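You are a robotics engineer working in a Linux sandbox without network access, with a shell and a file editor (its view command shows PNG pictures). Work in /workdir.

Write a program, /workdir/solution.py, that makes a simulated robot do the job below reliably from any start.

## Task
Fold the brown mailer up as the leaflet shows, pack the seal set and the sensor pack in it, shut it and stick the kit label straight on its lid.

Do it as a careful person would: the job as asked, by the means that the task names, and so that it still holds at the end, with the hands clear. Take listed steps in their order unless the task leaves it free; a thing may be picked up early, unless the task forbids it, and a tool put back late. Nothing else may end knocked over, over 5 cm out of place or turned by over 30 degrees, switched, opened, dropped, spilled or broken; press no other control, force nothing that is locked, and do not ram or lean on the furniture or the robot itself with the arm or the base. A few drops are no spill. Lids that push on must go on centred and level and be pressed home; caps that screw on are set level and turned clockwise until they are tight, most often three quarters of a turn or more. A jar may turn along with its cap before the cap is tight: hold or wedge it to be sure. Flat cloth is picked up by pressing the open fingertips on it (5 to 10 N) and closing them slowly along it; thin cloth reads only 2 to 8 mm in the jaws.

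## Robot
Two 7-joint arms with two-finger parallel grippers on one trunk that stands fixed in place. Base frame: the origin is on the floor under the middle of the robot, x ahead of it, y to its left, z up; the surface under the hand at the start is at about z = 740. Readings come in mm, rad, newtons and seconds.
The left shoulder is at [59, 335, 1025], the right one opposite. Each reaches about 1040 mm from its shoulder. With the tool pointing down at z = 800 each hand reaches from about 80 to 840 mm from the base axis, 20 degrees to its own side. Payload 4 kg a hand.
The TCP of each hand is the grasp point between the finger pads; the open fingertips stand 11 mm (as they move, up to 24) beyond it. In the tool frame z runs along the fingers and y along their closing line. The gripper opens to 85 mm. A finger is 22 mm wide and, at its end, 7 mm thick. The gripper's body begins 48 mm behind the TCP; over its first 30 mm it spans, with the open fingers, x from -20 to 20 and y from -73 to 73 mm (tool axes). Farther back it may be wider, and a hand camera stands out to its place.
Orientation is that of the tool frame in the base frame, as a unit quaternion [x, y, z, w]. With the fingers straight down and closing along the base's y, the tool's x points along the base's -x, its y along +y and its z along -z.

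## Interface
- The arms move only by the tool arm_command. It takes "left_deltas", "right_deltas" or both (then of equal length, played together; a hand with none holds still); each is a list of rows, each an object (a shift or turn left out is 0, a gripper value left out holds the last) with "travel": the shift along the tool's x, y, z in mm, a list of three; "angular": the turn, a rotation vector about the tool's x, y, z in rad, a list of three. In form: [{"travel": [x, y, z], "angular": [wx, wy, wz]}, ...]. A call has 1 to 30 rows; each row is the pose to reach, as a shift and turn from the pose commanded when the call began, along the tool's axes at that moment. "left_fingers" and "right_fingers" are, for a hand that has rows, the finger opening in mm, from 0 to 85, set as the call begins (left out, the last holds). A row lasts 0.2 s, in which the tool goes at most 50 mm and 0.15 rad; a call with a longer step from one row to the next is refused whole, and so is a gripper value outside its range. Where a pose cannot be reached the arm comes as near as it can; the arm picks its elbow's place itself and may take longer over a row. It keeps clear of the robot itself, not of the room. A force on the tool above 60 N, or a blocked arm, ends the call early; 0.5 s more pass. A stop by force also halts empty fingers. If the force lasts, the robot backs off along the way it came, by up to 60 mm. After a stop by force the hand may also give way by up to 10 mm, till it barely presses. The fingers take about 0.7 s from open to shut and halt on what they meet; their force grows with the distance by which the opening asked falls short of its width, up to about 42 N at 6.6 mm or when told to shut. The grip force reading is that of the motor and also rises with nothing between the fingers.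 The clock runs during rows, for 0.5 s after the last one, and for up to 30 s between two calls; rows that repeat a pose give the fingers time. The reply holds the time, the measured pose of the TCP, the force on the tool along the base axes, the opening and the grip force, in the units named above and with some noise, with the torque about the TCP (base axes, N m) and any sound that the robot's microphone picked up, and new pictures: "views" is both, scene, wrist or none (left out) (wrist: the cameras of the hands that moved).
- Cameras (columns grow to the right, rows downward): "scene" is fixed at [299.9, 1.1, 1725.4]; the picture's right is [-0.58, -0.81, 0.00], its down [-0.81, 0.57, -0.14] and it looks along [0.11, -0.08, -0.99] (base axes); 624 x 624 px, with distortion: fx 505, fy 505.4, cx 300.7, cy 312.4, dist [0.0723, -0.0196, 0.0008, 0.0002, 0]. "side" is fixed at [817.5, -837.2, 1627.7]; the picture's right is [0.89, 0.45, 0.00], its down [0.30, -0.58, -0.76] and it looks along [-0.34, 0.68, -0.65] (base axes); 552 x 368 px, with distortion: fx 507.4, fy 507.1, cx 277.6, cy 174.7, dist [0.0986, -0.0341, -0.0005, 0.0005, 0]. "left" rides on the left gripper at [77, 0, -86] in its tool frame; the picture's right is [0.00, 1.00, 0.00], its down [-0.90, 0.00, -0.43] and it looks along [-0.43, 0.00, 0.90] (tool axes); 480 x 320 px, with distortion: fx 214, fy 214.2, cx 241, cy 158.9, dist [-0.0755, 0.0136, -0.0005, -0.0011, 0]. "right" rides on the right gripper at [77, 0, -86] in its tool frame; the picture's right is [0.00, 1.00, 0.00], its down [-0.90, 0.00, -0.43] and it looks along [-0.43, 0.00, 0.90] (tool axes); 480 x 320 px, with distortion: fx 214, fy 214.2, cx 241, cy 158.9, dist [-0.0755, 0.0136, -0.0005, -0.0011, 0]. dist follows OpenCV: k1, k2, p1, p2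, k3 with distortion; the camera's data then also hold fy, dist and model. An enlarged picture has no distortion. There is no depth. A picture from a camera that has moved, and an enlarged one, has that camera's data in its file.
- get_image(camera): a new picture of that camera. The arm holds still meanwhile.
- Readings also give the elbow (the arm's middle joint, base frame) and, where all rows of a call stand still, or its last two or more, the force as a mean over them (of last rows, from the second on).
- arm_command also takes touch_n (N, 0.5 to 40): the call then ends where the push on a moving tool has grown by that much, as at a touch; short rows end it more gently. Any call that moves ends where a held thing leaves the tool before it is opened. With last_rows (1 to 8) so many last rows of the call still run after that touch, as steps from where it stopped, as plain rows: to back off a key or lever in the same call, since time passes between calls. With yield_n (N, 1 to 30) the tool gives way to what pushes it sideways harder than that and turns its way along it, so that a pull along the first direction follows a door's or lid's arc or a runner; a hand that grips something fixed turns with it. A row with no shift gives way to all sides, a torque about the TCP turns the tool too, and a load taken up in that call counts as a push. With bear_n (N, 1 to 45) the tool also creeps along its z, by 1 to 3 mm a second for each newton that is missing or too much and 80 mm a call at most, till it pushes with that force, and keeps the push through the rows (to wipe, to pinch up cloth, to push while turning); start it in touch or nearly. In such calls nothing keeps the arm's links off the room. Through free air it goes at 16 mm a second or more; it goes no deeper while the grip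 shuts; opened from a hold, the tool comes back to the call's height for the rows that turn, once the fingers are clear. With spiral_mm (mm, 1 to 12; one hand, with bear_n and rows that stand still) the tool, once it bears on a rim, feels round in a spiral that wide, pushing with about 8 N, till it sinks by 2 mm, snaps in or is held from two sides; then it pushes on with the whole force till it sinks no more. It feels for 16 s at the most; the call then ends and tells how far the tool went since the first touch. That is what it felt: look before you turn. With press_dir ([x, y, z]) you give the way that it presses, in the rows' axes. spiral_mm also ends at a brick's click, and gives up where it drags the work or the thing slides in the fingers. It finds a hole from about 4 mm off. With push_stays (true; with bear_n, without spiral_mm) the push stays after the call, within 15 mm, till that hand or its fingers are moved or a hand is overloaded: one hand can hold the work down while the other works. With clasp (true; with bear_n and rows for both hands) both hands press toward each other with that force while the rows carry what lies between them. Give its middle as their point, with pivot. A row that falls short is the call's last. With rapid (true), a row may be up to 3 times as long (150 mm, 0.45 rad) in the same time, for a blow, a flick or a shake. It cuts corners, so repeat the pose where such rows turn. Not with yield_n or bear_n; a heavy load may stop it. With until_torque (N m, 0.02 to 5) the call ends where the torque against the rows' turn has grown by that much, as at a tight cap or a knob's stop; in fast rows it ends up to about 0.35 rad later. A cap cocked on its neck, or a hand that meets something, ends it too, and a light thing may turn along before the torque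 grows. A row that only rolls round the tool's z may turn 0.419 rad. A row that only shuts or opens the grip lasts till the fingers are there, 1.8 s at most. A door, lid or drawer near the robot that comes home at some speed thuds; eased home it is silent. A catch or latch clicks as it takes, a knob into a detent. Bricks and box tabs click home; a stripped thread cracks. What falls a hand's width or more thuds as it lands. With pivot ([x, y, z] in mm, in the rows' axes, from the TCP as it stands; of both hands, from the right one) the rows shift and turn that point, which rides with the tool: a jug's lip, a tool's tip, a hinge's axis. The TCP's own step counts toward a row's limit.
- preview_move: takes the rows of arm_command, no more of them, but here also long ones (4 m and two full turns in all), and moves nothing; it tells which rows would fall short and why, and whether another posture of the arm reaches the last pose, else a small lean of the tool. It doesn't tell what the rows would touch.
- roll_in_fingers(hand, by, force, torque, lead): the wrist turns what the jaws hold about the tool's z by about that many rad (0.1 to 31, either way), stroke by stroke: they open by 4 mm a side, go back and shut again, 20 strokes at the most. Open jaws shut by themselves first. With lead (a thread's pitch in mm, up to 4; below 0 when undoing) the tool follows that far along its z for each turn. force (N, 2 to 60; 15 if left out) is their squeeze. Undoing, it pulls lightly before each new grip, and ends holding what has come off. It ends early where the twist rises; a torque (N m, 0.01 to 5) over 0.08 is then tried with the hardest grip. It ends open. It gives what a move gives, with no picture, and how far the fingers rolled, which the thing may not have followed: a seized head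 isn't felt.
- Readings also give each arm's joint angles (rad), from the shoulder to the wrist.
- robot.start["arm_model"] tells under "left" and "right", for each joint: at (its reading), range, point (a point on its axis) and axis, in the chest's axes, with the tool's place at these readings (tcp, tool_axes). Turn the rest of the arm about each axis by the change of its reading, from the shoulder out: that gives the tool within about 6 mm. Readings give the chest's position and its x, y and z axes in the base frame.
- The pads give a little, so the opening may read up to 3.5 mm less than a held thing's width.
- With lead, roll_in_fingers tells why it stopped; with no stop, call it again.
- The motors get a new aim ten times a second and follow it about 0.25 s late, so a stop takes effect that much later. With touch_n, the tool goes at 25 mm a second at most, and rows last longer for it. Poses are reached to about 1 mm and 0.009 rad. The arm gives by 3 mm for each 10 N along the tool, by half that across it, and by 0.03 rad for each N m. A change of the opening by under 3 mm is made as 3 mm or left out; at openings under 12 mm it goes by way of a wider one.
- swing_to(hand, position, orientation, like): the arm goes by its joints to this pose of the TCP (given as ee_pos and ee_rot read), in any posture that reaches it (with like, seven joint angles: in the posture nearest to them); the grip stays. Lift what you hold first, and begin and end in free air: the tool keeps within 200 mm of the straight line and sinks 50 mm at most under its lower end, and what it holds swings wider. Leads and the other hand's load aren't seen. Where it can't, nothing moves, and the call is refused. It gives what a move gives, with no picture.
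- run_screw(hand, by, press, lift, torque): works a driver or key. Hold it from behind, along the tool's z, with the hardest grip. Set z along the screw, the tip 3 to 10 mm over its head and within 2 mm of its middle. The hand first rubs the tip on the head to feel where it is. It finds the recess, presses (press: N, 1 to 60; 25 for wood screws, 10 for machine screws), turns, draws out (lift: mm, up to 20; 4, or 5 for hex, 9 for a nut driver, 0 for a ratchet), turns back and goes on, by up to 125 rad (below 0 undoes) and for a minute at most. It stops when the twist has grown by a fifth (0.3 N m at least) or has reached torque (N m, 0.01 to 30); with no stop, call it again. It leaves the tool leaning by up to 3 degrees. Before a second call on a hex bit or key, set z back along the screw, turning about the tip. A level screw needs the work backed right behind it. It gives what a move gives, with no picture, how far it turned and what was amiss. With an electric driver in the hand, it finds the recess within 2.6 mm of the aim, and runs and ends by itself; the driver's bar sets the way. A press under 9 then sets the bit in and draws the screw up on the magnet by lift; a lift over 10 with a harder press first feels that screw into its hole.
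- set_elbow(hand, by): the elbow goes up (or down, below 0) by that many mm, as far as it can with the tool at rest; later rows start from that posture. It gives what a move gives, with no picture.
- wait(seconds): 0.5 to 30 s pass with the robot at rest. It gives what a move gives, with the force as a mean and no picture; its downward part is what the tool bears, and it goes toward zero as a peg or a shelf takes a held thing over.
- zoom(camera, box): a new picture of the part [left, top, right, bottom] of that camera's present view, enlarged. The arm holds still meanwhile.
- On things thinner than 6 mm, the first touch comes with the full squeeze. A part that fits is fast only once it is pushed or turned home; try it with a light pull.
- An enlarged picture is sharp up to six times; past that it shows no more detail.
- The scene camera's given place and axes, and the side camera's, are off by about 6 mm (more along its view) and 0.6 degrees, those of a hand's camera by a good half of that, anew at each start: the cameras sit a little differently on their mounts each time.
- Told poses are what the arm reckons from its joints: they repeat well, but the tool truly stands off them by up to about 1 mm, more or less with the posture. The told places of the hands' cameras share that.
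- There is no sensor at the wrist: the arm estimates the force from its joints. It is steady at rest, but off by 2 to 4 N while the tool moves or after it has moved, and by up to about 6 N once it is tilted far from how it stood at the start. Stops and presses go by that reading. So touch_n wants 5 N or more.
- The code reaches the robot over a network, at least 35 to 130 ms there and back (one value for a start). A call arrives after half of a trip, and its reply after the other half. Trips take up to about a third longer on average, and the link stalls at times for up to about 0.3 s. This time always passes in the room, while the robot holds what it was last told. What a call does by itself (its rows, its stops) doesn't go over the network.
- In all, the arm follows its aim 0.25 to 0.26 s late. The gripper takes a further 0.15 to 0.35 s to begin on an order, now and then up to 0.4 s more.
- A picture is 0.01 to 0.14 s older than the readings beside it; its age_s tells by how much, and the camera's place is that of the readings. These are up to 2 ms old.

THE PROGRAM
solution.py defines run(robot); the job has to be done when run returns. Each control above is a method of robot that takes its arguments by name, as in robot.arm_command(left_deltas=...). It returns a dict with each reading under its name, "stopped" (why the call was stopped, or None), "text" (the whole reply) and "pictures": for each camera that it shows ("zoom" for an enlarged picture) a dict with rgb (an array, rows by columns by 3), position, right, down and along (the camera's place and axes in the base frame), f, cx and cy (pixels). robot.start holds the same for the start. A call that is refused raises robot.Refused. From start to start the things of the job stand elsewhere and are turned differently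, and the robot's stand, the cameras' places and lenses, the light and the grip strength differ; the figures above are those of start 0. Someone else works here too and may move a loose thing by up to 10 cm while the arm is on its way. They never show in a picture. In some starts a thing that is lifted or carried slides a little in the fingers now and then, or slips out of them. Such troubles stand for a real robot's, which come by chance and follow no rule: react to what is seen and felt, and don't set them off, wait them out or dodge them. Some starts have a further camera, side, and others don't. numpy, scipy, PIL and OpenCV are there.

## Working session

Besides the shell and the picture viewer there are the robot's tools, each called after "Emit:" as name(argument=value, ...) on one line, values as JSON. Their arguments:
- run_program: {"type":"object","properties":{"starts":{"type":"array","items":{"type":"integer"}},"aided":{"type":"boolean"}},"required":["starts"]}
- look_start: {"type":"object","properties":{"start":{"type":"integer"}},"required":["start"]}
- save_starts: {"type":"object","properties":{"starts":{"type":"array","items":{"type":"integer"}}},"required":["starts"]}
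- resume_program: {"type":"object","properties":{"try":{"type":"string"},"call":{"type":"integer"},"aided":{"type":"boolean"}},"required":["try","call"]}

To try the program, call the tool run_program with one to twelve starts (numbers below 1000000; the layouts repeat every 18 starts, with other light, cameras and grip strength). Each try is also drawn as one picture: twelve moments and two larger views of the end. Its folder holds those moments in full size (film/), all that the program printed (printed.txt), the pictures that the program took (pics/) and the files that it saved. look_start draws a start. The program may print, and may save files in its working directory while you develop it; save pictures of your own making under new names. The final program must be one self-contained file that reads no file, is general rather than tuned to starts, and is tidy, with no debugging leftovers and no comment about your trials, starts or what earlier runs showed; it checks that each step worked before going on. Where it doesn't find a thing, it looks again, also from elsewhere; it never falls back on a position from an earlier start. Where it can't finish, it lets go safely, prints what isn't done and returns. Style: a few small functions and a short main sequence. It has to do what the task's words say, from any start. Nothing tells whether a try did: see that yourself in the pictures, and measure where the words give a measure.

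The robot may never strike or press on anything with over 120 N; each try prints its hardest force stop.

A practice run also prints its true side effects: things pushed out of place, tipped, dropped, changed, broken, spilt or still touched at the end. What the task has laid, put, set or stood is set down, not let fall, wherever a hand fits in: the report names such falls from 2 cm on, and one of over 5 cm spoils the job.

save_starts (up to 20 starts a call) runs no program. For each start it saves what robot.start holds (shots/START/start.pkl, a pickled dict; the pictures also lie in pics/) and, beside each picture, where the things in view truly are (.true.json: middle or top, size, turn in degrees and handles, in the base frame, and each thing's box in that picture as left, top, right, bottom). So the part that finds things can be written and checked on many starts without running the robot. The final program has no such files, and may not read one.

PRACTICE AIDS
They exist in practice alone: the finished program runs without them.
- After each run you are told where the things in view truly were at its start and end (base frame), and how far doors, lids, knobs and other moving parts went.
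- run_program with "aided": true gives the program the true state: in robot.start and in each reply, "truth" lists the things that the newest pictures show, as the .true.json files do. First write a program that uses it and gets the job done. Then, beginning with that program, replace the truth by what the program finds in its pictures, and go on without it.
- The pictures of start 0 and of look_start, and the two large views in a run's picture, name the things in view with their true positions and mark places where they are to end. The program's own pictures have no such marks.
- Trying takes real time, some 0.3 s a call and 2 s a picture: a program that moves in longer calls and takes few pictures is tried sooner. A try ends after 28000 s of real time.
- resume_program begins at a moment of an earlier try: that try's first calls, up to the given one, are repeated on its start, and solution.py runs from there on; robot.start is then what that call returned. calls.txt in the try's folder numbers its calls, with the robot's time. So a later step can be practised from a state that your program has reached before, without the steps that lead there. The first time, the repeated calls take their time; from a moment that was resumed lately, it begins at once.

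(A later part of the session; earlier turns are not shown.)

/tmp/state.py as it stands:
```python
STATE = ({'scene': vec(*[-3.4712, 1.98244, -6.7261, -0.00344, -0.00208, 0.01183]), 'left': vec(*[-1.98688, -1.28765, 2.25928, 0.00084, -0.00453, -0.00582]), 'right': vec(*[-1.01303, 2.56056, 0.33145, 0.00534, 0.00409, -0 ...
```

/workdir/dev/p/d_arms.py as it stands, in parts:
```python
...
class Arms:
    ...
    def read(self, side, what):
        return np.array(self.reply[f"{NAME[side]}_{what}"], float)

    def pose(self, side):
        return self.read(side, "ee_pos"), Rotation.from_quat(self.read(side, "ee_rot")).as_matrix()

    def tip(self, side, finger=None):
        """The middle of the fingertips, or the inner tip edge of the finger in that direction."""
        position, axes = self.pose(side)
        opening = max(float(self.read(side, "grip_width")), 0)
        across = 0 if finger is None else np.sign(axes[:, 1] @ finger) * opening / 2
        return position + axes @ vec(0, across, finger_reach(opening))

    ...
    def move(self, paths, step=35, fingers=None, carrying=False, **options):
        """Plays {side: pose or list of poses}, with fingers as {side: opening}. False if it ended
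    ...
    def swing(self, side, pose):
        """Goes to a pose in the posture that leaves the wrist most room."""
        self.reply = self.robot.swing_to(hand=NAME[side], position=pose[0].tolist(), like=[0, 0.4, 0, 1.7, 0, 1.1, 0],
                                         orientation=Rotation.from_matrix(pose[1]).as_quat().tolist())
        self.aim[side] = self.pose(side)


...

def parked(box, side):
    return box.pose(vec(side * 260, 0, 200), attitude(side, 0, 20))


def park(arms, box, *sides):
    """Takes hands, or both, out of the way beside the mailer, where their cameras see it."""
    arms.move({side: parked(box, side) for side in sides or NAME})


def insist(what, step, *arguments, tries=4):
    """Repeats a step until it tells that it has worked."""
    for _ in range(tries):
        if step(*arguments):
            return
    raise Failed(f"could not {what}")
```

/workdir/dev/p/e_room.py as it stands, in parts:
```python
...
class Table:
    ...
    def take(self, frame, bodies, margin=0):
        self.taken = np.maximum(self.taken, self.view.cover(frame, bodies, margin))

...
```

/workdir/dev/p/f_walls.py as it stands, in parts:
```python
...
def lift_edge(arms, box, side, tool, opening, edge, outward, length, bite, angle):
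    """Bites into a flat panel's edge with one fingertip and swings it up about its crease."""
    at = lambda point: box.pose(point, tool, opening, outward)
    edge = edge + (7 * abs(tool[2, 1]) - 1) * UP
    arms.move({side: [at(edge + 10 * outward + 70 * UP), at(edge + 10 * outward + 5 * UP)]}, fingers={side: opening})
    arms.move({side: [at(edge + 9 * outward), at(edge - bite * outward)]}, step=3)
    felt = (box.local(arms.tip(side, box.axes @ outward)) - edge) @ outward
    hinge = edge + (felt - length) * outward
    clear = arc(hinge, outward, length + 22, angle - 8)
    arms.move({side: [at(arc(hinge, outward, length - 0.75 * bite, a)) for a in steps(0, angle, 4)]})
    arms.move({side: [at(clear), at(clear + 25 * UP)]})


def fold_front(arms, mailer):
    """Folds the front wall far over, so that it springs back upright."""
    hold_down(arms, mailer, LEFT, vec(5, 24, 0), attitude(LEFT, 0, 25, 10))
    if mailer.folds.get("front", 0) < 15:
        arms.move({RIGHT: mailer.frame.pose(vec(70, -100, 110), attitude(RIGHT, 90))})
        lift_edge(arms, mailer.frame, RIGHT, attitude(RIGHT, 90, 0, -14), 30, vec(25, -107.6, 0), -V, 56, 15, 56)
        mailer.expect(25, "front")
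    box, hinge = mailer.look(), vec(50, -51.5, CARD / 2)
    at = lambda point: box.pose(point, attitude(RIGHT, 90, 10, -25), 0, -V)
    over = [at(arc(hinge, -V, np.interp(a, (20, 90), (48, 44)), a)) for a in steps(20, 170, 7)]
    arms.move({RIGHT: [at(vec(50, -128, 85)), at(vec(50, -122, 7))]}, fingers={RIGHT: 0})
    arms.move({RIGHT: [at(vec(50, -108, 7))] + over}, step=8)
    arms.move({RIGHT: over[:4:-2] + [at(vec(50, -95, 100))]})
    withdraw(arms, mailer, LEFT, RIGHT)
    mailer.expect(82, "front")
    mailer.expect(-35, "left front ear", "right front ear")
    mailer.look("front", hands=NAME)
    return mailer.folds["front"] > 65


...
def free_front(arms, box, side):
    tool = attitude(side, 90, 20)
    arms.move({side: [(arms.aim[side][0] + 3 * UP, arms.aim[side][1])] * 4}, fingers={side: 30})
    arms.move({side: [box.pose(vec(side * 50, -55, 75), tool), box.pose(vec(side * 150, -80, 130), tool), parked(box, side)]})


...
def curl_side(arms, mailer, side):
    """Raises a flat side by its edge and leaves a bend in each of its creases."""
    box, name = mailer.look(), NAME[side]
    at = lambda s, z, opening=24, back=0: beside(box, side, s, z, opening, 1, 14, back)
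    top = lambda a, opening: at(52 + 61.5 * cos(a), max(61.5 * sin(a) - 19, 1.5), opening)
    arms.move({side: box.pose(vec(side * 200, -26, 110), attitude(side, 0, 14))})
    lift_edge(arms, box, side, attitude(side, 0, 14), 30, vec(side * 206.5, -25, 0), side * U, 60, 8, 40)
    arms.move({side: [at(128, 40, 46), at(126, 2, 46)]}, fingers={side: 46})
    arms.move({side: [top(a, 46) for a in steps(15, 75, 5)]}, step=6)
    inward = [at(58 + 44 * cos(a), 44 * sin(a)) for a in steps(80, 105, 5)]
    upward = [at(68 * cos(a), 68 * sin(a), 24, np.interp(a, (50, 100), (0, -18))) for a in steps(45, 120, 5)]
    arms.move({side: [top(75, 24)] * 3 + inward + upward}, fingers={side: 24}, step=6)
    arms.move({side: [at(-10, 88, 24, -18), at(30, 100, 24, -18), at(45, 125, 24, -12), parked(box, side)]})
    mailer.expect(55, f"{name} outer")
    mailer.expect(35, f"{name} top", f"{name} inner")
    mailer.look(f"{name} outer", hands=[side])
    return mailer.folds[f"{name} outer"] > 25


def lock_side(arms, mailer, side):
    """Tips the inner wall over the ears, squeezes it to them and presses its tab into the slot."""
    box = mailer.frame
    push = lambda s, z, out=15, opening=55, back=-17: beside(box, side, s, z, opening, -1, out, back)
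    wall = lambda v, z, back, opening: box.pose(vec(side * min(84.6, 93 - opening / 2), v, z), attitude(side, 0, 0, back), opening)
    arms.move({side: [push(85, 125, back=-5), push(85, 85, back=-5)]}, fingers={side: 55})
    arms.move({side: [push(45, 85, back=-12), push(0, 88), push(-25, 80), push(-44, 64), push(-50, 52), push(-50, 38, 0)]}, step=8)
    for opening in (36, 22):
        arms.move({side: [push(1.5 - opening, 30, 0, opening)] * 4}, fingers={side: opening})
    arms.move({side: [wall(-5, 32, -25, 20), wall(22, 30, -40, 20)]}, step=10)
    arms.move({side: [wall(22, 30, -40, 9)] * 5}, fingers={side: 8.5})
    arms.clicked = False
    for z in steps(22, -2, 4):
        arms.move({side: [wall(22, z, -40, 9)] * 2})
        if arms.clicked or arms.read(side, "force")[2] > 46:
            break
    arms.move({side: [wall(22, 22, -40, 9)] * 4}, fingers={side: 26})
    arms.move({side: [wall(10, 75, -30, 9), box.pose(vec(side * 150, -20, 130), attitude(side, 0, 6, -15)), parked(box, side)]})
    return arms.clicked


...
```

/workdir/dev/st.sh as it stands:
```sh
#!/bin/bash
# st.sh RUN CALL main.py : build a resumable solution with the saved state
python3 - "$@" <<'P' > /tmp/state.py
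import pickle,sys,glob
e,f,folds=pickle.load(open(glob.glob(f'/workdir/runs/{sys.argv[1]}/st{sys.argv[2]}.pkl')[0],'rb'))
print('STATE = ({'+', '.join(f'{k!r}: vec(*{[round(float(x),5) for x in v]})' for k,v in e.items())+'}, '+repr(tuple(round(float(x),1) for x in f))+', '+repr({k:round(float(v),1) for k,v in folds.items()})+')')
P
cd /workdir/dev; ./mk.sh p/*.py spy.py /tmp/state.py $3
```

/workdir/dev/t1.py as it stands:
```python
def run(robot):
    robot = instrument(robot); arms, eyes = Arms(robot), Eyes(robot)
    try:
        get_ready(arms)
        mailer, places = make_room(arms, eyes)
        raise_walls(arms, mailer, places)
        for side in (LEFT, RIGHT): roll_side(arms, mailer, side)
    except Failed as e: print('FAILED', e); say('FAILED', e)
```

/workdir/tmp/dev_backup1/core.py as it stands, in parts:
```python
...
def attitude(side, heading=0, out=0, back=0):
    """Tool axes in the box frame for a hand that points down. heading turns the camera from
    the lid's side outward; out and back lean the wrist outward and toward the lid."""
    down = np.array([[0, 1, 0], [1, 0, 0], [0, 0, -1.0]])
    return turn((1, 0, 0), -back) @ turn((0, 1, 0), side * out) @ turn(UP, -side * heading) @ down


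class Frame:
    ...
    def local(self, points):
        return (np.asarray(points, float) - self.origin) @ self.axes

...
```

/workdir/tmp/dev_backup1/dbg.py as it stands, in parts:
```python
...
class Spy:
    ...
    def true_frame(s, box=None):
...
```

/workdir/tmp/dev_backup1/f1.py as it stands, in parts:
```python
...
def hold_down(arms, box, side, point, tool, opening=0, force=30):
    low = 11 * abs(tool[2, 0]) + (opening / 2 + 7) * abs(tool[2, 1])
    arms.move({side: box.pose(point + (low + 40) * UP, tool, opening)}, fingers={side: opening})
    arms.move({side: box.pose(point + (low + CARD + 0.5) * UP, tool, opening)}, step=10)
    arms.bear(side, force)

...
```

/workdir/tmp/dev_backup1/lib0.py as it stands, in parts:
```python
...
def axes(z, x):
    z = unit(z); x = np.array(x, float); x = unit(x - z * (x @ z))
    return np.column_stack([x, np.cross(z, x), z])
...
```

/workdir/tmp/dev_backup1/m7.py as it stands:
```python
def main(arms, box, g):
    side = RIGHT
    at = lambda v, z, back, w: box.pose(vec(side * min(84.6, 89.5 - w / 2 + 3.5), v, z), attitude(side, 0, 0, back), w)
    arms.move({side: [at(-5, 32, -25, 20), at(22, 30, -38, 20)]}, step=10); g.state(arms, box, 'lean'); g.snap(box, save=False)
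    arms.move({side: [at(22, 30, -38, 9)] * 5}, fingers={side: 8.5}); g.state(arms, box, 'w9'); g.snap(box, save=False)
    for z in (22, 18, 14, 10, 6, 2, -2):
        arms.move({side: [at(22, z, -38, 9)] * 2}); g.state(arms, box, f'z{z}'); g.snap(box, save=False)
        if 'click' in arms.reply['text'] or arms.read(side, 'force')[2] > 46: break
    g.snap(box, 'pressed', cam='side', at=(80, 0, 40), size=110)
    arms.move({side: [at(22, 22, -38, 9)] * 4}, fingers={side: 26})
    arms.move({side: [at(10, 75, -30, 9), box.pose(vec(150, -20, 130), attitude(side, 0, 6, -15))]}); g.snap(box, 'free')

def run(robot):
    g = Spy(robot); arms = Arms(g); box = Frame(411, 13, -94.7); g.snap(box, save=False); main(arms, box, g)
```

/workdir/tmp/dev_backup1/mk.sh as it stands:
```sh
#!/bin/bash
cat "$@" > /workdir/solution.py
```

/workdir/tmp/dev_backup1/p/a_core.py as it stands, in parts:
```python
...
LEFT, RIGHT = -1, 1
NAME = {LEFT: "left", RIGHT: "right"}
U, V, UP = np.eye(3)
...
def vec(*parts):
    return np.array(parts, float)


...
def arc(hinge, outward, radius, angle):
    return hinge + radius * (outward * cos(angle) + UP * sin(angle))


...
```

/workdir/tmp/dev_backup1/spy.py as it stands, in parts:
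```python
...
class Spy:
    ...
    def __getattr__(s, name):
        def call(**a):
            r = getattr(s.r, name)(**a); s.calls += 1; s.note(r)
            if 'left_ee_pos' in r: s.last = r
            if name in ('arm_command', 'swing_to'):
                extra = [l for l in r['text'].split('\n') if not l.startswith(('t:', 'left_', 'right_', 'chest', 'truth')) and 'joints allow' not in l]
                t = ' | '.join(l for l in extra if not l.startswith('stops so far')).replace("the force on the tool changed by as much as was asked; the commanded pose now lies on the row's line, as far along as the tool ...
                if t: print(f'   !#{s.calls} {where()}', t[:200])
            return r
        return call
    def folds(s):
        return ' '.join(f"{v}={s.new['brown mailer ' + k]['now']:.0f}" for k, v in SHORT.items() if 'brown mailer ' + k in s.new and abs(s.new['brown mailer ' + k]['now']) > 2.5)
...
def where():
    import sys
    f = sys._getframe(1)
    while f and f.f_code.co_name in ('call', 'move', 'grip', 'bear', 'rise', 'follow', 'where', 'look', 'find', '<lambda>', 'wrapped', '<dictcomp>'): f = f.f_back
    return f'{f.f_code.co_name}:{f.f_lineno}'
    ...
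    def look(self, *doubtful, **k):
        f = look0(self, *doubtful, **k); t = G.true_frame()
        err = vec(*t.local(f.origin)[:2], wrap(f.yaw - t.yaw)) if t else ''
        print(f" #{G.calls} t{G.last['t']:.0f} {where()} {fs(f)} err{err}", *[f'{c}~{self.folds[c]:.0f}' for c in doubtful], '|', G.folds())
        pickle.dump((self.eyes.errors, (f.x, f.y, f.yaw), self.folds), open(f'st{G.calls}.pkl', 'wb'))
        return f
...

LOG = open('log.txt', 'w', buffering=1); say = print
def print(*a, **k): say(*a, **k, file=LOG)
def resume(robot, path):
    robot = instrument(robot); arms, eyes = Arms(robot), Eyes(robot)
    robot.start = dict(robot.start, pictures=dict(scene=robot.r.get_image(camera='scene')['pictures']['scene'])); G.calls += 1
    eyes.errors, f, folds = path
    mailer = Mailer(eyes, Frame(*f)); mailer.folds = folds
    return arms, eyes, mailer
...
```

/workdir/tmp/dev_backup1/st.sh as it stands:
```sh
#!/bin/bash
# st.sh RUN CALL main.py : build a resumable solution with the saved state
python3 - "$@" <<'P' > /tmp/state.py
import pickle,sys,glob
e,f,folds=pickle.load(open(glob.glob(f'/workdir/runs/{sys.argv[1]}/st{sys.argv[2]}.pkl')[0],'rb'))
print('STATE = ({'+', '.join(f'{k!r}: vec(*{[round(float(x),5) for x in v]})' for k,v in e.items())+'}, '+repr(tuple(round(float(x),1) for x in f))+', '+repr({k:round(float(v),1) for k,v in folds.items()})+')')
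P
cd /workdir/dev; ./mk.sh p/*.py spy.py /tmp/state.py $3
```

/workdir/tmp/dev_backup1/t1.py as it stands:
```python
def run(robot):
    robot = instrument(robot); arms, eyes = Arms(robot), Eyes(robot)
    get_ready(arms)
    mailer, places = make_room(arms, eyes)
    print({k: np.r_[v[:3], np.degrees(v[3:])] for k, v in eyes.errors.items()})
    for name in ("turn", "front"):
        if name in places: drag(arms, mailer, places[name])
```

```bash
cd /workdir/dev; python3 - <<'E'
s=open('spy.py').read()
s=s.replace("""                if t: print(f'   !#{s.calls} {where()}', t[:200])
""","""                t = re.sub(r'hand out of reach, approached as far as the arm can: row \\d+ |\\(1 is at the shoulder\\)', '', t)
                if t: print(f'   !#{s.calls} {where()}', t[:150])
                say(s.calls, where(), *[f"{n[0]} {np.array(r[n+'_ee_pos']).round()} " + ' '.join(f'{q:.2f}' for q in r[n+'_joint angles']) + f" F{np.array(r[n+'_force']).round()} w{r[n+'_grip_width']:.0f} |" for n in ('left','right')], file=JOINTS)
""")
s=s.replace("say = print\n","say = print; JOINTS = open('joints.txt', 'w', buffering=1)\n")
s=s.replace("f.f_code.co_name in ('call',","f.f_code.co_name in ('call', 'swing',")
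open('spy.py','w').write(s)
E
cat > t2.py <<'E'
def run(robot):
    arms, eyes, mailer = resume(robot, STATE)
    print(arms.read(RIGHT, 'joint angles'), arms.read(LEFT, 'joint angles'))
    hold_down(arms, mailer, LEFT, vec(5, 24, 0), attitude(LEFT, 0, 25, 10))
    arms.move({RIGHT: mailer.frame.pose(vec(70, -100, 110), attitude(RIGHT, 90))})
    for depth, lean in ((1, 14), (2.5, 14), (4, 14)):
        box = mailer.look(); side = RIGHT; tool = attitude(RIGHT, 90, 0, -lean); opening = 30; outward = -V; length = 56; bite = 15
        at = lambda point: box.pose(point, tool, opening, outward)
        edge = vec(25, -107.6, 0) + (7 * abs(tool[2, 1]) - depth) * UP
        show = lambda n: print('  ', n, box.local(arms.tip(side, box.axes @ outward)), box.axes.T @ arms.read(side, 'force'), 'holder', box.local(arms.tip(LEFT)), box.axes.T @ arms.read(LEFT, 'force'))
        arms.move({side: [at(edge + 10 * outward + 70 * UP), at(edge + 10 * outward + 5 * UP)]}, fingers={side: opening}); show('hover')
        arms.move({side: [at(edge + 9 * outward)] * 3}, step=3); show('down')
        for b in (0, 5, 10, 15):
            arms.move({side: [at(edge - b * outward)] * 2}, step=3); show(f'bite {b}')
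        felt = (box.local(arms.tip(side, box.axes @ outward)) - edge) @ outward
        hinge = edge + (felt - length) * outward
        for a in (4, 8, 12, 20, 32):
            arms.move({side: [at(arc(hinge, outward, length - 0.75 * bite, a))] * 2}, step=4); show(f'a {a}')
            eyes.take('scene'); print(G.folds())
        arms.move({side: [at(arc(hinge, outward, length + 22, 30)), at(arc(hinge, outward, length + 22, 30) + 25 * UP)]})
        eyes.take('scene'); print(G.folds())
        if 'F=' in G.folds(): break
E
./st.sh 041_start3 49 t2.py
```

```text
(no output)
```

Emit:
resume_program(try="041_start3", call=49, aided=true)

```text
start 3: the program ran to its end; ended at 114 s after 25 calls; force stops 0; side effects: sk box is still touched; picture: runs/042_start3/film.png
truly, at the start (base frame, mm): brown mailer middle [340.0, -116.0, 741.0], turned -103.0 degrees; seal set middle [569.0, 50.0, 748.0], turned -91.0 degrees; brown mailer inside top [344.0, -117.0, 743.0], turned -103.0 degrees; sensor pack middle [483.0, 130.0, 748.0], turned -122.0 degrees; kit label middle [465.0, -415.0, 815.0], turned -127.0 degrees; brown mailer left inner wall middle [380.0, 59.0, 741.0], turned to -0.0 degrees (shut 90.0, open 0.0); brown mailer left wall top middle [373.0, 29.0, 741.0], turned to -0.0 degrees (shut 90.0, open 0.0); brown mailer left back ear middle [440.0, -29.0, 741.0], turned to 0.0 degrees (shut 90.0, open 0.0); brown mailer left outer wall middle [366.0, -2.0, 741.0], turned to -0.0 degrees (shut 90.0, open 0.0); brown mailer left lid wing middle [517.0, -56.0, 741.0], turned to 0.0 degrees (shut 90.0, open 0.0); label dispenser middle [533.0, -466.0, 797.0], turned -127.0 degrees; brown mailer left front ear middle [287.0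, 6.0, 741.0], turned to -0.0 degrees (shut 90.0, open 0.0); brown mailer right lid wing middle [473.0, -247.0, 741.0], turned to 0.0 degrees (shut 90.0, open 0.0); brown mailer right back ear middle [393.0, -239.0, 741.0], turned to 0.0 degrees (shut 90.0, open 0.0); brown mailer back wall middle [418.0, -134.0, 741.0], turned to -0.0 degrees (shut 90.0, open 0.0); brown mailer right inner wall middle [300.0, -292.0, 741.0], turned to -0.0 degrees (shut 90.0, open 0.0)
truly, at the end (base frame, mm): brown mailer middle [417.0, 2.0, 741.0], turned -90.0 degrees; seal set middle [538.0, 302.0, 748.0], turned 180.0 degrees; brown mailer inside top [421.0, 2.0, 743.0], turned -90.0 degrees; sensor pack middle [537.0, 392.0, 748.0], turned -180.0 degrees; kit label middle [465.0, -415.0, 815.0], turned -127.0 degrees; brown mailer back wall middle [497.0, 1.0, 741.0], turned to 0.0 degrees (shut 90.0, open 0.0); brown mailer front wall middle [337.0, 3.0, 744.0], turned to 5.3 degrees (shut 90.0, open 0.0); brown mailer left back ear middle [496.0, 109.0, 742.0], turned to 1.3 degrees (shut 90.0, open 0.0); brown mailer left outer wall middle [418.0, 119.0, 742.0], turned to 0.0 degrees (shut 90.0, open 0.0); brown mailer right back ear middle [495.0, -106.0, 742.0], turned to 0.2 degrees (shut 90.0, open 0.0); brown mailer right outer wall middle [416.0, -115.0, 742.0], turned to 0.1 degrees (shut 90.0, open 0.0); brown mailer right front ear middle [338.0, -105.0, 744.0], turned to 0.1 degrees (shut 90.0, open 0.0); brown mailer lid middle [575.0, 1.0, 742.0], turned to 0.0 degrees (shut 90.0, open 0.0); brown mailer left front ear middle [339.0, 110.0, 744.0], turned to 0.2 degrees (shut 90.0, open 0.0); brown mailer left wall top middle [418.0, 151.0, 742.0], turned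 to 1.1 degrees (shut 90.0, open 0.0); brown mailer right wall top middle [416.0, -147.0, 742.0], turned to 0.0 degrees (shut 90.0, open 0.0)
truly, parts that move: brown mailer left inner wall turns from 90 (shut) to 0 (open) degrees: -0 at the start, -0 to -0 on the way, -0 at the end; brown mailer left wall top turns from 90 (shut) to 0 (open) degrees: -0 at the start, -0 to 1.1 on the way, 1.1 at the end; brown mailer left back ear turns from 90 (shut) to 0 (open) degrees: 0 at the start, 0 to 1.3 on the way, 1.3 at the end; brown mailer left outer wall turns from 90 (shut) to 0 (open) degrees: -0 at the start, -0 to -0 on the way, 0 at the end; brown mailer left lid wing turns from 90 (shut) to 0 (open) degrees: 0 at the start, 0 to 0.3 on the way, 0.3 at the end; brown mailer left front ear turns from 90 (shut) to 0 (open) degrees: -0 at the start, -0 to 0.3 on the way, 0.2 at the end; brown mailer right lid wing turns from 90 (shut) to 0 (open) degrees: 0 at the start, 0 to 0.1 on the way, 0.1 at the end; brown mailer right back ear turns from 90 (shut) to 0 (open) degrees: 0 at the start, 0 to 0.2 on the way, 0.2 at the end
```

```bash
cd /workdir/runs; cat 042*/log.txt | cut -c1-170; cut -c1-220 042*/joints.txt | head -8
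```

```text
[-0.2  0.3 -0.1  1.9 -0.4  1.1  0.3] [-0.8  0.5 -0.9  1.8  0.   1.  -0.1]
 #3 t92 hold_down:666 (409,4,269) err[ 0.8 -1.2 -0.2] | 
 #7 t99 run:952 (409,3,269) err[ 0.7 -1.2 -0. ] | 
   hover [  25.9 -119.1    6.2] [-2.  -0.1  0.5] holder [ 5.3 24.6  4.1] [-6.3 -5.8 29.9]
   down [  25.8 -118.     1.2] [-2.4 -0.5  1. ] holder [ 5.4 24.6  4.1] [-6.  -5.5 29.8]
   bite 0 [  25.4 -108.8    0.7] [-0.8 -0.4  2.1] holder [ 5.5 24.7  4.1] [-5.8 -5.5 29.7]
   bite 5 [  25.5 -106.4    0.9] [-1.1 -2.9  0.4] holder [ 5.6 24.8  4.1] [-5.7 -5.5 29.6]
   bite 10 [  26.8 -104.5    0.7] [ 0.4 -7.3  1.4] holder [ 6.2 26.4  4.3] [-4.2 -3.6 29.6]
   bite 15 [  27.1 -101.8    0.8] [  0.3 -11.3   3.4] holder [ 6.8 28.9  4.2] [-3.8 -1.8 30. ]
   a 4 [  27.5 -100.2    2.3] [  0.7 -11.4  -0.1] holder [ 6.9 30.5  4.2] [-2.2 -0.3 29.5]

   a 8 [ 27.9 -99.8   5. ] [  0.3 -12.6  -1.5] holder [ 6.9 30.7  4.2] [-2.2  0.6 29.3]
F=4
   a 12 [ 27.8 -99.2   8.2] [  0.9 -12.3  -2.1] holder [ 7.  30.8  4.2] [-2.3  0.8 29.2]
F=8
   a 20 [ 27.6 -97.8  14. ] [  0.8 -11.5  -2.2] holder [ 7.  30.9  4.2] [-2.2  0.9 29.1]
F=14
   a 32 [ 27.8 -94.3  23.3] [  1.7 -13.8  -0.8] holder [ 6.9 31.1  4.2] [-2.   1.2 29. ]
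F=24
F=5
2 hold_down:665 l [437.   8. 796.] -0.02 0.90 -0.71 1.76 0.13 0.58 -0.58 F[-2. -1.  2.] w0 | r [ 440. -283.  963.] -0.21 0.30 -0.06 1.86 -0.38 1.07 0.35 F[-0.  4.  0.] w0 |
4 hold_down:667 l [437.   8. 770.] 0.00 0.95 -0.68 1.76 0.14 0.53 -0.57 F[-1. -0.  0.] w0 | r [ 440. -283.  963.] -0.21 0.30 -0.06 1.86 -0.38 1.07 0.35 F[-0.  4. -0.] w0 |
5 hold_down:668 l [437.   8. 766.] 0.00 0.95 -0.68 1.77 0.15 0.50 -0.56 F[-6.  7. 30.] w0 | r [ 439. -283.  963.] -0.21 0.30 -0.06 1.86 -0.38 1.07 0.35 F[-0.  4. -0.] w0 |
6 run:950 l [438.   8. 766.] 0.00 0.95 -0.68 1.77 0.14 0.50 -0.56 F[-6.  6. 29.] w0 | r [307. -65. 874.] 1.24 0.40 0.55 2.05 -0.29 0.77 -2.10 F[ 1. -1.  0.] w0 |
8 run:956 l [438.   8. 766.] 0.00 0.95 -0.68 1.77 0.15 0.50 -0.56 F[-6.  6. 30.] w0 | r [299. -20. 773.] 1.44 0.66 0.50 2.18 -0.32 0.27 -2.34 F[-0.  2.  0.] w30 |
9 run:957 l [438.   8. 766.] 0.00 0.95 -0.68 1.77 0.14 0.50 -0.56 F[-5.  6. 30.] w0 | r [300. -20. 768.] 1.42 0.67 0.48 2.18 -0.33 0.25 -2.33 F[-0.  2.  1.] w30 |
10 run:959 l [438.   8. 766.] 0.00 0.95 -0.68 1.77 0.14 0.50 -0.56 F[-5.  6. 30.] w0 | r [309. -20. 767.] 1.40 0.67 0.47 2.16 -0.32 0.26 -2.31 F[-0.  1.  2.] w30 |
11 run:959 l [438.   8. 766.] 0.00 0.95 -0.68 1.77 0.14 0.50 -0.56 F[-5.  6. 30.] w0 | r [312. -20. 768.] 1.38 0.67 0.47 2.16 -0.32 0.26 -2.31 F[-3.  1.  0.] w30 |
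```

```bash
cd /workdir/dev; cat > t2.py <<'E'
def run(robot):
    arms, eyes, mailer = resume(robot, STATE)
    hold_down(arms, mailer, LEFT, vec(5, 24, 0), attitude(LEFT, 0, 25, 10))
    arms.move({RIGHT: mailer.frame.pose(vec(70, -100, 110), attitude(RIGHT, 90))})
    for lean, opening, depth in ((14, 30, 1), (14, 30, 0), (8, 44, 0), (14, 30, 2.5), (8, 44, 1), (8, 44, 2.5), (5, 60, 2.5), (14, 30, 1), (8, 44, 4)):
        eyes.take('scene'); box = G.true_frame(); side = RIGHT; tool = attitude(RIGHT, 90, 0, -lean); outward = -V; length = 56; bite = 15
        at = lambda point: box.pose(point, tool, opening, outward)
        edge = vec(25, -107.6, 0) + (7 * abs(tool[2, 1]) - depth) * UP
        show = lambda n: print('  ', n, box.local(arms.tip(side, box.axes @ outward)), box.axes.T @ arms.read(side, 'force'), 'holder', box.local(arms.tip(LEFT)), box.axes.T @ arms.read(LEFT, 'force'))
        arms.move({side: [at(edge + 10 * outward + 30 * UP), at(edge + 10 * outward + 5 * UP)]}, fingers={side: opening})
        arms.move({side: [at(edge + 9 * outward), at(edge - bite * outward)]}, step=3); show('bite')
        felt = (box.local(arms.tip(side, box.axes @ outward)) - edge) @ outward
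        hinge = edge + (felt - length) * outward
        arms.move({side: [at(arc(hinge, outward, length - 0.75 * bite, a)) for a in (0, 4, 8, 12, 16)]}); show('up')
        eyes.take('scene'); print(lean, opening, depth, '=>', G.folds())
        arms.move({side: [at(arc(hinge, outward, length + 22, 10)), at(arc(hinge, outward, length + 22, 10) + 15 * UP)]})
        eyes.take('scene'); print('   rest', G.new.get('brown mailer front wall', {}).get('now'))
E
./st.sh 041_start3 49 t2.py
```

```text
(no output)
```

Emit:
resume_program(try="041_start3", call=49, aided=true)

```text
start 3: the program ran to its end; ended at 161 s after 69 calls; force stops 0; side effects: sk box is still touched; picture: runs/043_start3/film.png
truly, at the start (base frame, mm): brown mailer middle [340.0, -116.0, 741.0], turned -103.0 degrees; seal set middle [569.0, 50.0, 748.0], turned -91.0 degrees; brown mailer inside top [344.0, -117.0, 743.0], turned -103.0 degrees; sensor pack middle [483.0, 130.0, 748.0], turned -122.0 degrees; kit label middle [465.0, -415.0, 815.0], turned -127.0 degrees; brown mailer left inner wall middle [380.0, 59.0, 741.0], turned to -0.0 degrees (shut 90.0, open 0.0); brown mailer left wall top middle [373.0, 29.0, 741.0], turned to -0.0 degrees (shut 90.0, open 0.0); brown mailer left back ear middle [440.0, -29.0, 741.0], turned to 0.0 degrees (shut 90.0, open 0.0); brown mailer left outer wall middle [366.0, -2.0, 741.0], turned to -0.0 degrees (shut 90.0, open 0.0); brown mailer left lid wing middle [517.0, -56.0, 741.0], turned to 0.0 degrees (shut 90.0, open 0.0); label dispenser middle [533.0, -466.0, 797.0], turned -127.0 degrees; brown mailer left front ear middle [287.0, 6.0, 741.0], turned to -0.0 degrees (shut 90.0, open 0.0); brown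 mailer right lid wing middle [473.0, -247.0, 741.0], turned to 0.0 degrees (shut 90.0, open 0.0); brown mailer right back ear middle [393.0, -239.0, 741.0], turned to 0.0 degrees (shut 90.0, open 0.0); brown mailer back wall middle [418.0, -134.0, 741.0], turned to -0.0 degrees (shut 90.0, open 0.0); brown mailer right inner wall middle [300.0, -292.0, 741.0], turned to -0.0 degrees (shut 90.0, open 0.0)
truly, at the end (base frame, mm): brown mailer middle [423.0, 0.0, 741.0], turned -88.0 degrees; seal set middle [538.0, 302.0, 748.0], turned 180.0 degrees; brown mailer inside top [427.0, 0.0, 743.0], turned -88.0 degrees; sensor pack middle [537.0, 392.0, 748.0], turned -180.0 degrees; kit label middle [465.0, -415.0, 815.0], turned -127.0 degrees; brown mailer back wall middle [503.0, 2.0, 741.0], turned to 0.1 degrees (shut 90.0, open 0.0); brown mailer front wall middle [343.0, -3.0, 741.0], turned to -0.0 degrees (shut 90.0, open 0.0); brown mailer right front ear middle [348.0, -110.0, 742.0], turned to 0.1 degrees (shut 90.0, open 0.0); brown mailer left outer wall middle [419.0, 117.0, 742.0], turned to 0.3 degrees (shut 90.0, open 0.0); brown mailer left back ear middle [498.0, 110.0, 742.0], turned to 1.3 degrees (shut 90.0, open 0.0); brown mailer right back ear middle [505.0, -105.0, 742.0], turned to 0.3 degrees (shut 90.0, open 0.0); brown mailer right outer wall middle [427.0, -117.0, 742.0], turned to 0.4 degrees (shut 90.0, open 0.0); brown mailer lid middle [581.0, 5.0, 741.0], turned to -0.0 degrees (shut 90.0, open 0.0); brown mailer left front ear middle [341.0, 104.0, 742.0], turned to 0.3 degrees (shut 90.0, open 0.0); brown mailer left wall top middle [418.0, 148.0, 742.0], turned to 0.9 degrees (shut 90.0, open 0.0); brown mailer right wall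 top middle [428.0, -149.0, 742.0], turned to -0.0 degrees (shut 90.0, open 0.0)
truly, parts that move: brown mailer left inner wall turns from 90 (shut) to 0 (open) degrees: -0 at the start, -0 to -0 on the way, -0 at the end; brown mailer left wall top turns from 90 (shut) to 0 (open) degrees: -0 at the start, -0 to 1.1 on the way, 0.9 at the end; brown mailer left back ear turns from 90 (shut) to 0 (open) degrees: 0 at the start, 0 to 1.3 on the way, 1.3 at the end; brown mailer left outer wall turns from 90 (shut) to 0 (open) degrees: -0 at the start, -0 to 0.3 on the way, 0.3 at the end; brown mailer left lid wing turns from 90 (shut) to 0 (open) degrees: 0 at the start, 0 to 0.3 on the way, 0.3 at the end; brown mailer left front ear turns from 90 (shut) to 0 (open) degrees: -0 at the start, -0 to 0.4 on the way, 0.3 at the end; brown mailer right lid wing turns from 90 (shut) to 0 (open) degrees: 0 at the start, 0 to 0 on the way, 0 at the end; brown mailer right back ear turns from 90 (shut) to 0 (open) degrees: 0 at the start, 0 to 0.3 on the way, 0.3 at the end
```

```bash
cd /workdir/runs; cat 043*/log.txt | cut -c1-170
```

```text
 #3 t92 hold_down:666 (409,4,269) err[ 0.8 -1.3 -0.2] | 
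   bite [  27.  -102.     0.7] [  2.6 -12.9   2.9] holder [ 7.  27.9  4.2] [-3.  -1.8 28.1]
   up [ 27.9 -99.1  10.7] [  1.  -12.4  -2.3] holder [ 7.3 29.6  4.2] [-2.7 -0.6 28.8]
14 30 1 => F=10
   rest -0.0
   bite [ 24.7 -94.7   3.3] [-1.1 -3.1  2.9] holder [ 6.  22.5  4.1] [-2.6 -0.6 28.8]
   up [ 24.5 -82.6  13.3] [ 0.2 -0.3 -0.3] holder [ 6.  22.5  4.1] [-2.7 -0.7 28.9]
14 30 0 => 
   rest -0.0
   bite [  26.8 -105.6    0.3] [  0.8 -14.3   2.3] holder [ 6.  23.9  4.1] [-2.5  0.7 30. ]
   up [  27.  -104.1   10.9] [  0.3 -13.7  -0.4] holder [ 6.1 24.2  4.1] [-2.   1.  30.2]
8 44 0 => F=11
   rest -0.0
   bite [  25.1 -107.5    0.6] [ -1.7 -19.8   7.3] holder [ 5.7 22.1  4.1] [-1.8  1.2 29.7]
   up [  26.5 -105.5    8.9] [ -1.8 -13.5  -1.6] holder [ 5.9 23.   4. ] [-1.4  2.1 29.4]
14 30 2.5 => F=9
   rest -0.0
   bite [  25.7 -107.5    0. ] [  0.2 -18.1   5. ] holder [ 5.6 22.7  4.2] [-1.   3.3 28.7]
   up [  26.  -105.8    9.9] [ -0.1 -13.6  -1.5] holder [ 5.6 23.   4.2] [-0.7  3.5 28.8]
8 44 1 => F=10
   rest -0.0
   bite [  25.7 -107.8    0.4] [ -2.3 -17.    6. ] holder [ 4.9 22.1  4.2] [-0.4  3.8 28.6]
   up [  26.3 -106.5    8.7] [ -3.8 -12.9  -0.7] holder [ 5.5 22.2  4. ] [-0.3  4.1 28.5]
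8 44 2.5 => F=8
   rest -0.0
   bite [  25.3 -108.     0.1] [ -3.  -17.5   4.9] holder [ 5.4 21.8  4. ] [-0.3  4.3 28.4]
   up [  25.6 -106.4    9.5] [ -3.3 -13.9   0.5] holder [ 5.4 22.   4. ] [-0.2  4.4 28.4]
5 60 2.5 => F=10
   rest -0.0
   bite [  26.  -107.4    0.8] [ -2.8 -18.4   3.1] holder [ 5.7 21.9  4. ] [ 0.   4.7 28.1]
   up [  26.1 -106.    11.3] [ -2.6 -14.5  -1.9] holder [ 5.6 22.1  4. ] [ 0.   4.9 28.1]
14 30 1 => F=11
   rest -0.0
   bite [  25.  -107.9    0. ] [ -1.1 -18.    9.8] holder [ 5.6 21.6  4. ] [-0.6  4.6 30.1]
   up [  25.4 -107.3    7.6] [ -3.6 -13.9   1.1] holder [ 5.6 21.8  4. ] [-0.6  4.7 30.4]
8 44 4 => F=8
   rest -0.0
```

```bash
cd /workdir/dev; python3 - <<'E'
s=open('p/f_walls.py').read()
s=s.replace("(7 * abs(tool[2, 1]) - 1) * UP","(7 * abs(tool[2, 1]) - 2) * UP")
s=s.replace("attitude(RIGHT, 90, 0, -14), 30,","attitude(RIGHT, 90, 0, -8), 44,")
s=s.replace("lift_edge(arms, box, side, attitude(side, 0, 14), 30,","lift_edge(arms, box, side, attitude(side, 0, 8), 44,")
s=s.replace("""    arms.move({side: [at(-10, 88, 24, -18), at(30, 100, 24, -18), at(45, 125, 24, -12), parked(box, side)]})
""","""    arms.move({side: [at(-10, 88, 24, -18), at(30, 100, 24, -18), at(45, 125, 24, -12)]})
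    park(arms, box, side)
""")
s=s.replace("attitude(side, 0, 6, -15)), parked(box, side)]})\n","attitude(side, 0, 6, -15))]})\n    park(arms, box, side)\n")
s=s.replace("box.pose(vec(side * 150, -80, 130), tool), parked(box, side)]})\n","box.pose(vec(side * 150, -80, 130), tool)]})\n    park(arms, box, side)\n")
open('p/f_walls.py','w').write(s)
s=open('p/d_arms.py').read()
a=s.index('def parked('); b=s.index('def insist')
s=s[:a]+'''def park(arms, box, *sides):
    """Takes hands, or both, out of the way beside the mailer, where their cameras see it."""
    poses = {side: box.pose(vec(side * 260, 0, 200), attitude(side, 0, 20)) for side in sides or NAME}
    arms.move(poses)
    for side, pose in poses.items():
        if abs(arms.read(side, "joint angles")[2]) > 0.5:
            arms.swing(side, pose)


'''+s[b:]
open('p/d_arms.py','w').write(s)
E
./mk.sh p/*.py spy.py t1.py
```

```text
(no output)
```

Emit:
run_program(starts=[0,3], aided=true)

```text
start 0: the program ran to its end; ended at 528 s after 276 calls; force stops 8, the hardest at 79 N; side effects: sk box front is still touched; picture: runs/044_start0/film.png
truly, at the start (base frame, mm): brown mailer middle [368.0, -28.0, 741.0], turned -108.0 degrees; seal set middle [571.0, 192.0, 748.0], turned -169.0 degrees; brown mailer inside top [371.0, -29.0, 743.0], turned -108.0 degrees; sensor pack middle [469.0, 273.0, 748.0], turned 141.0 degrees; kit label middle [508.0, -305.0, 815.0], turned -79.0 degrees; brown mailer right lid wing middle [488.0, -171.0, 741.0], turned to 0.0 degrees (shut 90.0, open 0.0); label dispenser middle [592.0, -289.0, 797.0], turned -79.0 degrees; brown mailer lid middle [518.0, -78.0, 741.0], turned to -0.0 degrees (shut 90.0, open 0.0); brown mailer tuck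 flap middle [589.0, -102.0, 741.0], turned to -0.0 degrees (shut 90.0, open 0.0); brown mailer right back ear middle [408.0, -155.0, 741.0], turned to 0.0 degrees (shut 90.0, open 0.0); brown mailer back wall middle [444.0, -53.0, 741.0], turned to -0.0 degrees (shut 90.0, open 0.0); brown mailer left inner wall middle [424.0, 142.0, 741.0], turned to -0.0 degrees (shut 90.0, open 0.0); brown mailer left wall top middle [415.0, 113.0, 741.0], turned to -0.0 degrees (shut 90.0, open 0.0); brown mailer left lid wing middle [549.0, 14.0, 741.0], turned to 0.0 degrees (shut 90.0, open 0.0); brown mailer right outer wall middle [331.0, -139.0, 741.0], turned to -0.0 degrees (shut 90.0, open 0.0); brown mailer left outer wall middle [405.0, 83.0, 741.0], turned to -0.0 degrees (shut 90.0, open 0.0)
truly, at the end (base frame, mm): brown mailer middle [453.0, 47.0, 742.0], turned -95.0 degrees; seal set middle [550.0, 346.0, 748.0], turned -180.0 degrees; brown mailer inside top [457.0, 47.0, 743.0], turned -95.0 degrees; sensor pack middle [454.0, 334.0, 748.0], turned -180.0 degrees; kit label middle [508.0, -305.0, 815.0], turned -79.0 degrees; brown mailer front wall middle [400.0, 52.0, 770.0], turned to 85.2 degrees (shut 90.0, open 0.0); brown mailer right front ear middle [415.0, -36.0, 771.0], turned to 87.3 degrees (shut 90.0, open 0.0); brown mailer right back ear middle [481.0, -42.0, 773.0], turned to 85.8 degrees (shut 90.0, open 0.0); brown mailer right outer wall middle [443.0, -69.0, 742.0], turned to 0.5 degrees (shut 90.0, open 0.0); brown mailer back wall middle [511.0, 42.0, 769.0], turned to 77.6 degrees (shut 90.0, open 0.0); brown mailer right wall top middle [441.0, -101.0, 742.0], turned to -0.5 degrees (shut 90.0, open 0.0); brown mailer lid middle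 [520.0, 41.0, 847.0], turned to 8.9 degrees (shut 90.0, open 0.0); brown mailer left front ear middle [429.0, 143.0, 770.0], turned to 67.2 degrees (shut 90.0, open 0.0); brown mailer right lid wing middle [512.0, -56.0, 847.0], turned to 0.2 degrees (shut 90.0, open 0.0); brown mailer right inner wall middle [438.0, -132.0, 743.0], turned to 0.4 degrees (shut 90.0, open 0.0); brown mailer left back ear middle [497.0, 131.0, 773.0], turned to 83.5 degrees (shut 90.0, open 0.0)
truly, parts that move: brown mailer right lid wing turns from 90 (shut) to 0 (open) degrees: 0 at the start, 0 to 1.4 on the way, 0.2 at the end; brown mailer lid turns from 90 (shut) to 0 (open) degrees: -0 at the start, -0.1 to 24.4 on the way, 8.9 at the end; brown mailer tuck flap turns from 90 (shut) to 0 (open) degrees: -0 at the start, -0 to 4.9 on the way, 1.2 at the end; brown mailer right back ear turns from 90 (shut) to 0 (open) degrees: 0 at the start, -33.2 to 169.8 on the way, 85.8 at the end; brown mailer back wall turns from 90 (shut) to 0 (open) degrees: -0 at the start, -0.9 to 151.4 on the way, 77.6 at the end; brown mailer left inner wall turns from 90 (shut) to 0 (open) degrees: -0 at the start, -46.4 to 123.2 on the way, 56.8 at the end; brown mailer left wall top turns from 90 (shut) to 0 (open) degrees: -0 at the start, -0.8 to 91 on the way, 37 at the end; brown mailer left lid wing turns from 90 (shut) to 0 (open) degrees: 0 at the start, -2.2 to 1.3 on the way, -0.7 at the end
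FAILED could not lock the left side

start 3: the program ran to its end; ended at 590 s after 306 calls; force stops 0; side effects: sk box front is still touched; picture: runs/044_start3/film.png
truly, at the start (base frame, mm): brown mailer middle [340.0, -116.0, 741.0], turned -103.0 degrees; seal set middle [569.0, 50.0, 748.0], turned -91.0 degrees; brown mailer inside top [344.0, -117.0, 743.0], turned -103.0 degrees; sensor pack middle [483.0, 130.0, 748.0], turned -122.0 degrees; kit label middle [465.0, -415.0, 815.0], turned -127.0 degrees; brown mailer left inner wall middle [380.0, 59.0, 741.0], turned to -0.0 degrees (shut 90.0, open 0.0); brown mailer left wall top middle [373.0, 29.0, 741.0], turned to -0.0 degrees (shut 90.0, open 0.0); brown mailer left back ear middle [440.0, -29.0, 741.0], turned to 0.0 degrees (shut 90.0, open 0.0); brown mailer left outer wall middle [366.0, -2.0, 741.0], turned to -0.0 degrees (shut 90.0, open 0.0); brown mailer left lid wing middle [517.0, -56.0, 741.0], turned to 0.0 degrees (shut 90.0, open 0.0); label dispenser middle [533.0, -466.0, 797.0], turned -127.0 degrees; brown mailer left front ear middle [287.0, 6.0, 741.0], turned to -0.0 degrees (shut 90.0, open 0.0); brown mailer right lid wing middle [473.0, -247.0, 741.0], turned to 0.0 degrees (shut 90.0, open 0.0); brown mailer right back ear middle [393.0, -239.0, 741.0], turned to 0.0 degrees (shut 90.0, open 0.0); brown mailer back wall middle [418.0, -134.0, 741.0], turned to -0.0 degrees (shut 90.0, open 0.0); brown mailer right inner wall middle [300.0, -292.0, 741.0], turned to -0.0 degrees (shut 90.0, open 0.0)
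truly, at the end (base frame, mm): brown mailer middle [420.0, -2.0, 742.0], turned -90.0 degrees; seal set middle [538.0, 301.0, 748.0], turned -180.0 degrees; brown mailer inside top [424.0, -2.0, 743.0], turned -90.0 degrees; sensor pack middle [538.0, 392.0, 748.0], turned -180.0 degrees; kit label middle [465.0, -415.0, 815.0], turned -127.0 degrees; brown mailer front wall middle [369.0, -2.0, 770.0], turned to 89.6 degrees (shut 90.0, open 0.0); brown mailer left front ear middle [392.0, 83.0, 769.0], turned to 89.4 degrees (shut 90.0, open 0.0); brown mailer left wall top middle [421.0, 83.0, 799.0], turned to 80.0 degrees (shut 90.0, open 0.0); brown mailer left inner wall middle [421.0, 79.0, 772.0], turned to 99.1 degrees (shut 90.0, open 0.0); brown mailer left outer wall middle [421.0, 86.0, 770.0], turned to 89.6 degrees (shut 90.0, open 0.0); brown mailer left back ear middle [450.0, 83.0, 769.0], turned to 89.4 degrees (shut 90.0, open 0.0); brown mailer back wall middle [472.0, -3.0, 770.0], turned to 88.7 degrees (shut 90.0, open 0.0); brown mailer lid middle [466.0, -2.0, 848.0], turned to 9.2 degrees (shut 90.0, open 0.0); brown mailer left lid wing middle [466.0, 95.0, 848.0], turned to 1.1 degrees (shut 90.0, open 0.0); brown mailer right front ear middle [390.0, -93.0, 769.0], turned to 74.1 degrees (shut 90.0, open 0.0); brown mailer right back ear middle [449.0, -89.0, 769.0], turned to 85.3 degrees (shut 90.0, open 0.0)
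truly, parts that move: brown mailer left inner wall turns from 90 (shut) to 0 (open) degrees: -0 at the start, -15.7 to 114.1 on the way, 99.1 at the end; brown mailer left wall top turns from 90 (shut) to 0 (open) degrees: -0 at the start, -0.8 to 84.8 on the way, 80 at the end; brown mailer left back ear turns from 90 (shut) to 0 (open) degrees: 0 at the start, -37.1 to 171.9 on the way, 89.4 at the end; brown mailer left outer wall turns from 90 (shut) to 0 (open) degrees: -0 at the start, -3.8 to 90.5 on the way, 89.6 at the end; brown mailer left lid wing turns from 90 (shut) to 0 (open) degrees: 0 at the start, 0 to 1.3 on the way, 1.1 at the end; brown mailer left front ear turns from 90 (shut) to 0 (open) degrees: -0 at the start, -43 to 171.8 on the way, 89.4 at the end; brown mailer right lid wing turns from 90 (shut) to 0 (open) degrees: 0 at the start, 0 to 0.2 on the way, 0.2 at the end; brown mailer right back ear turns from 90 (shut) to 0 (open) degrees: 0 at the start, -37.1 to 168.6 on the way, 85.3 at the end
FAILED could not raise the right side
```

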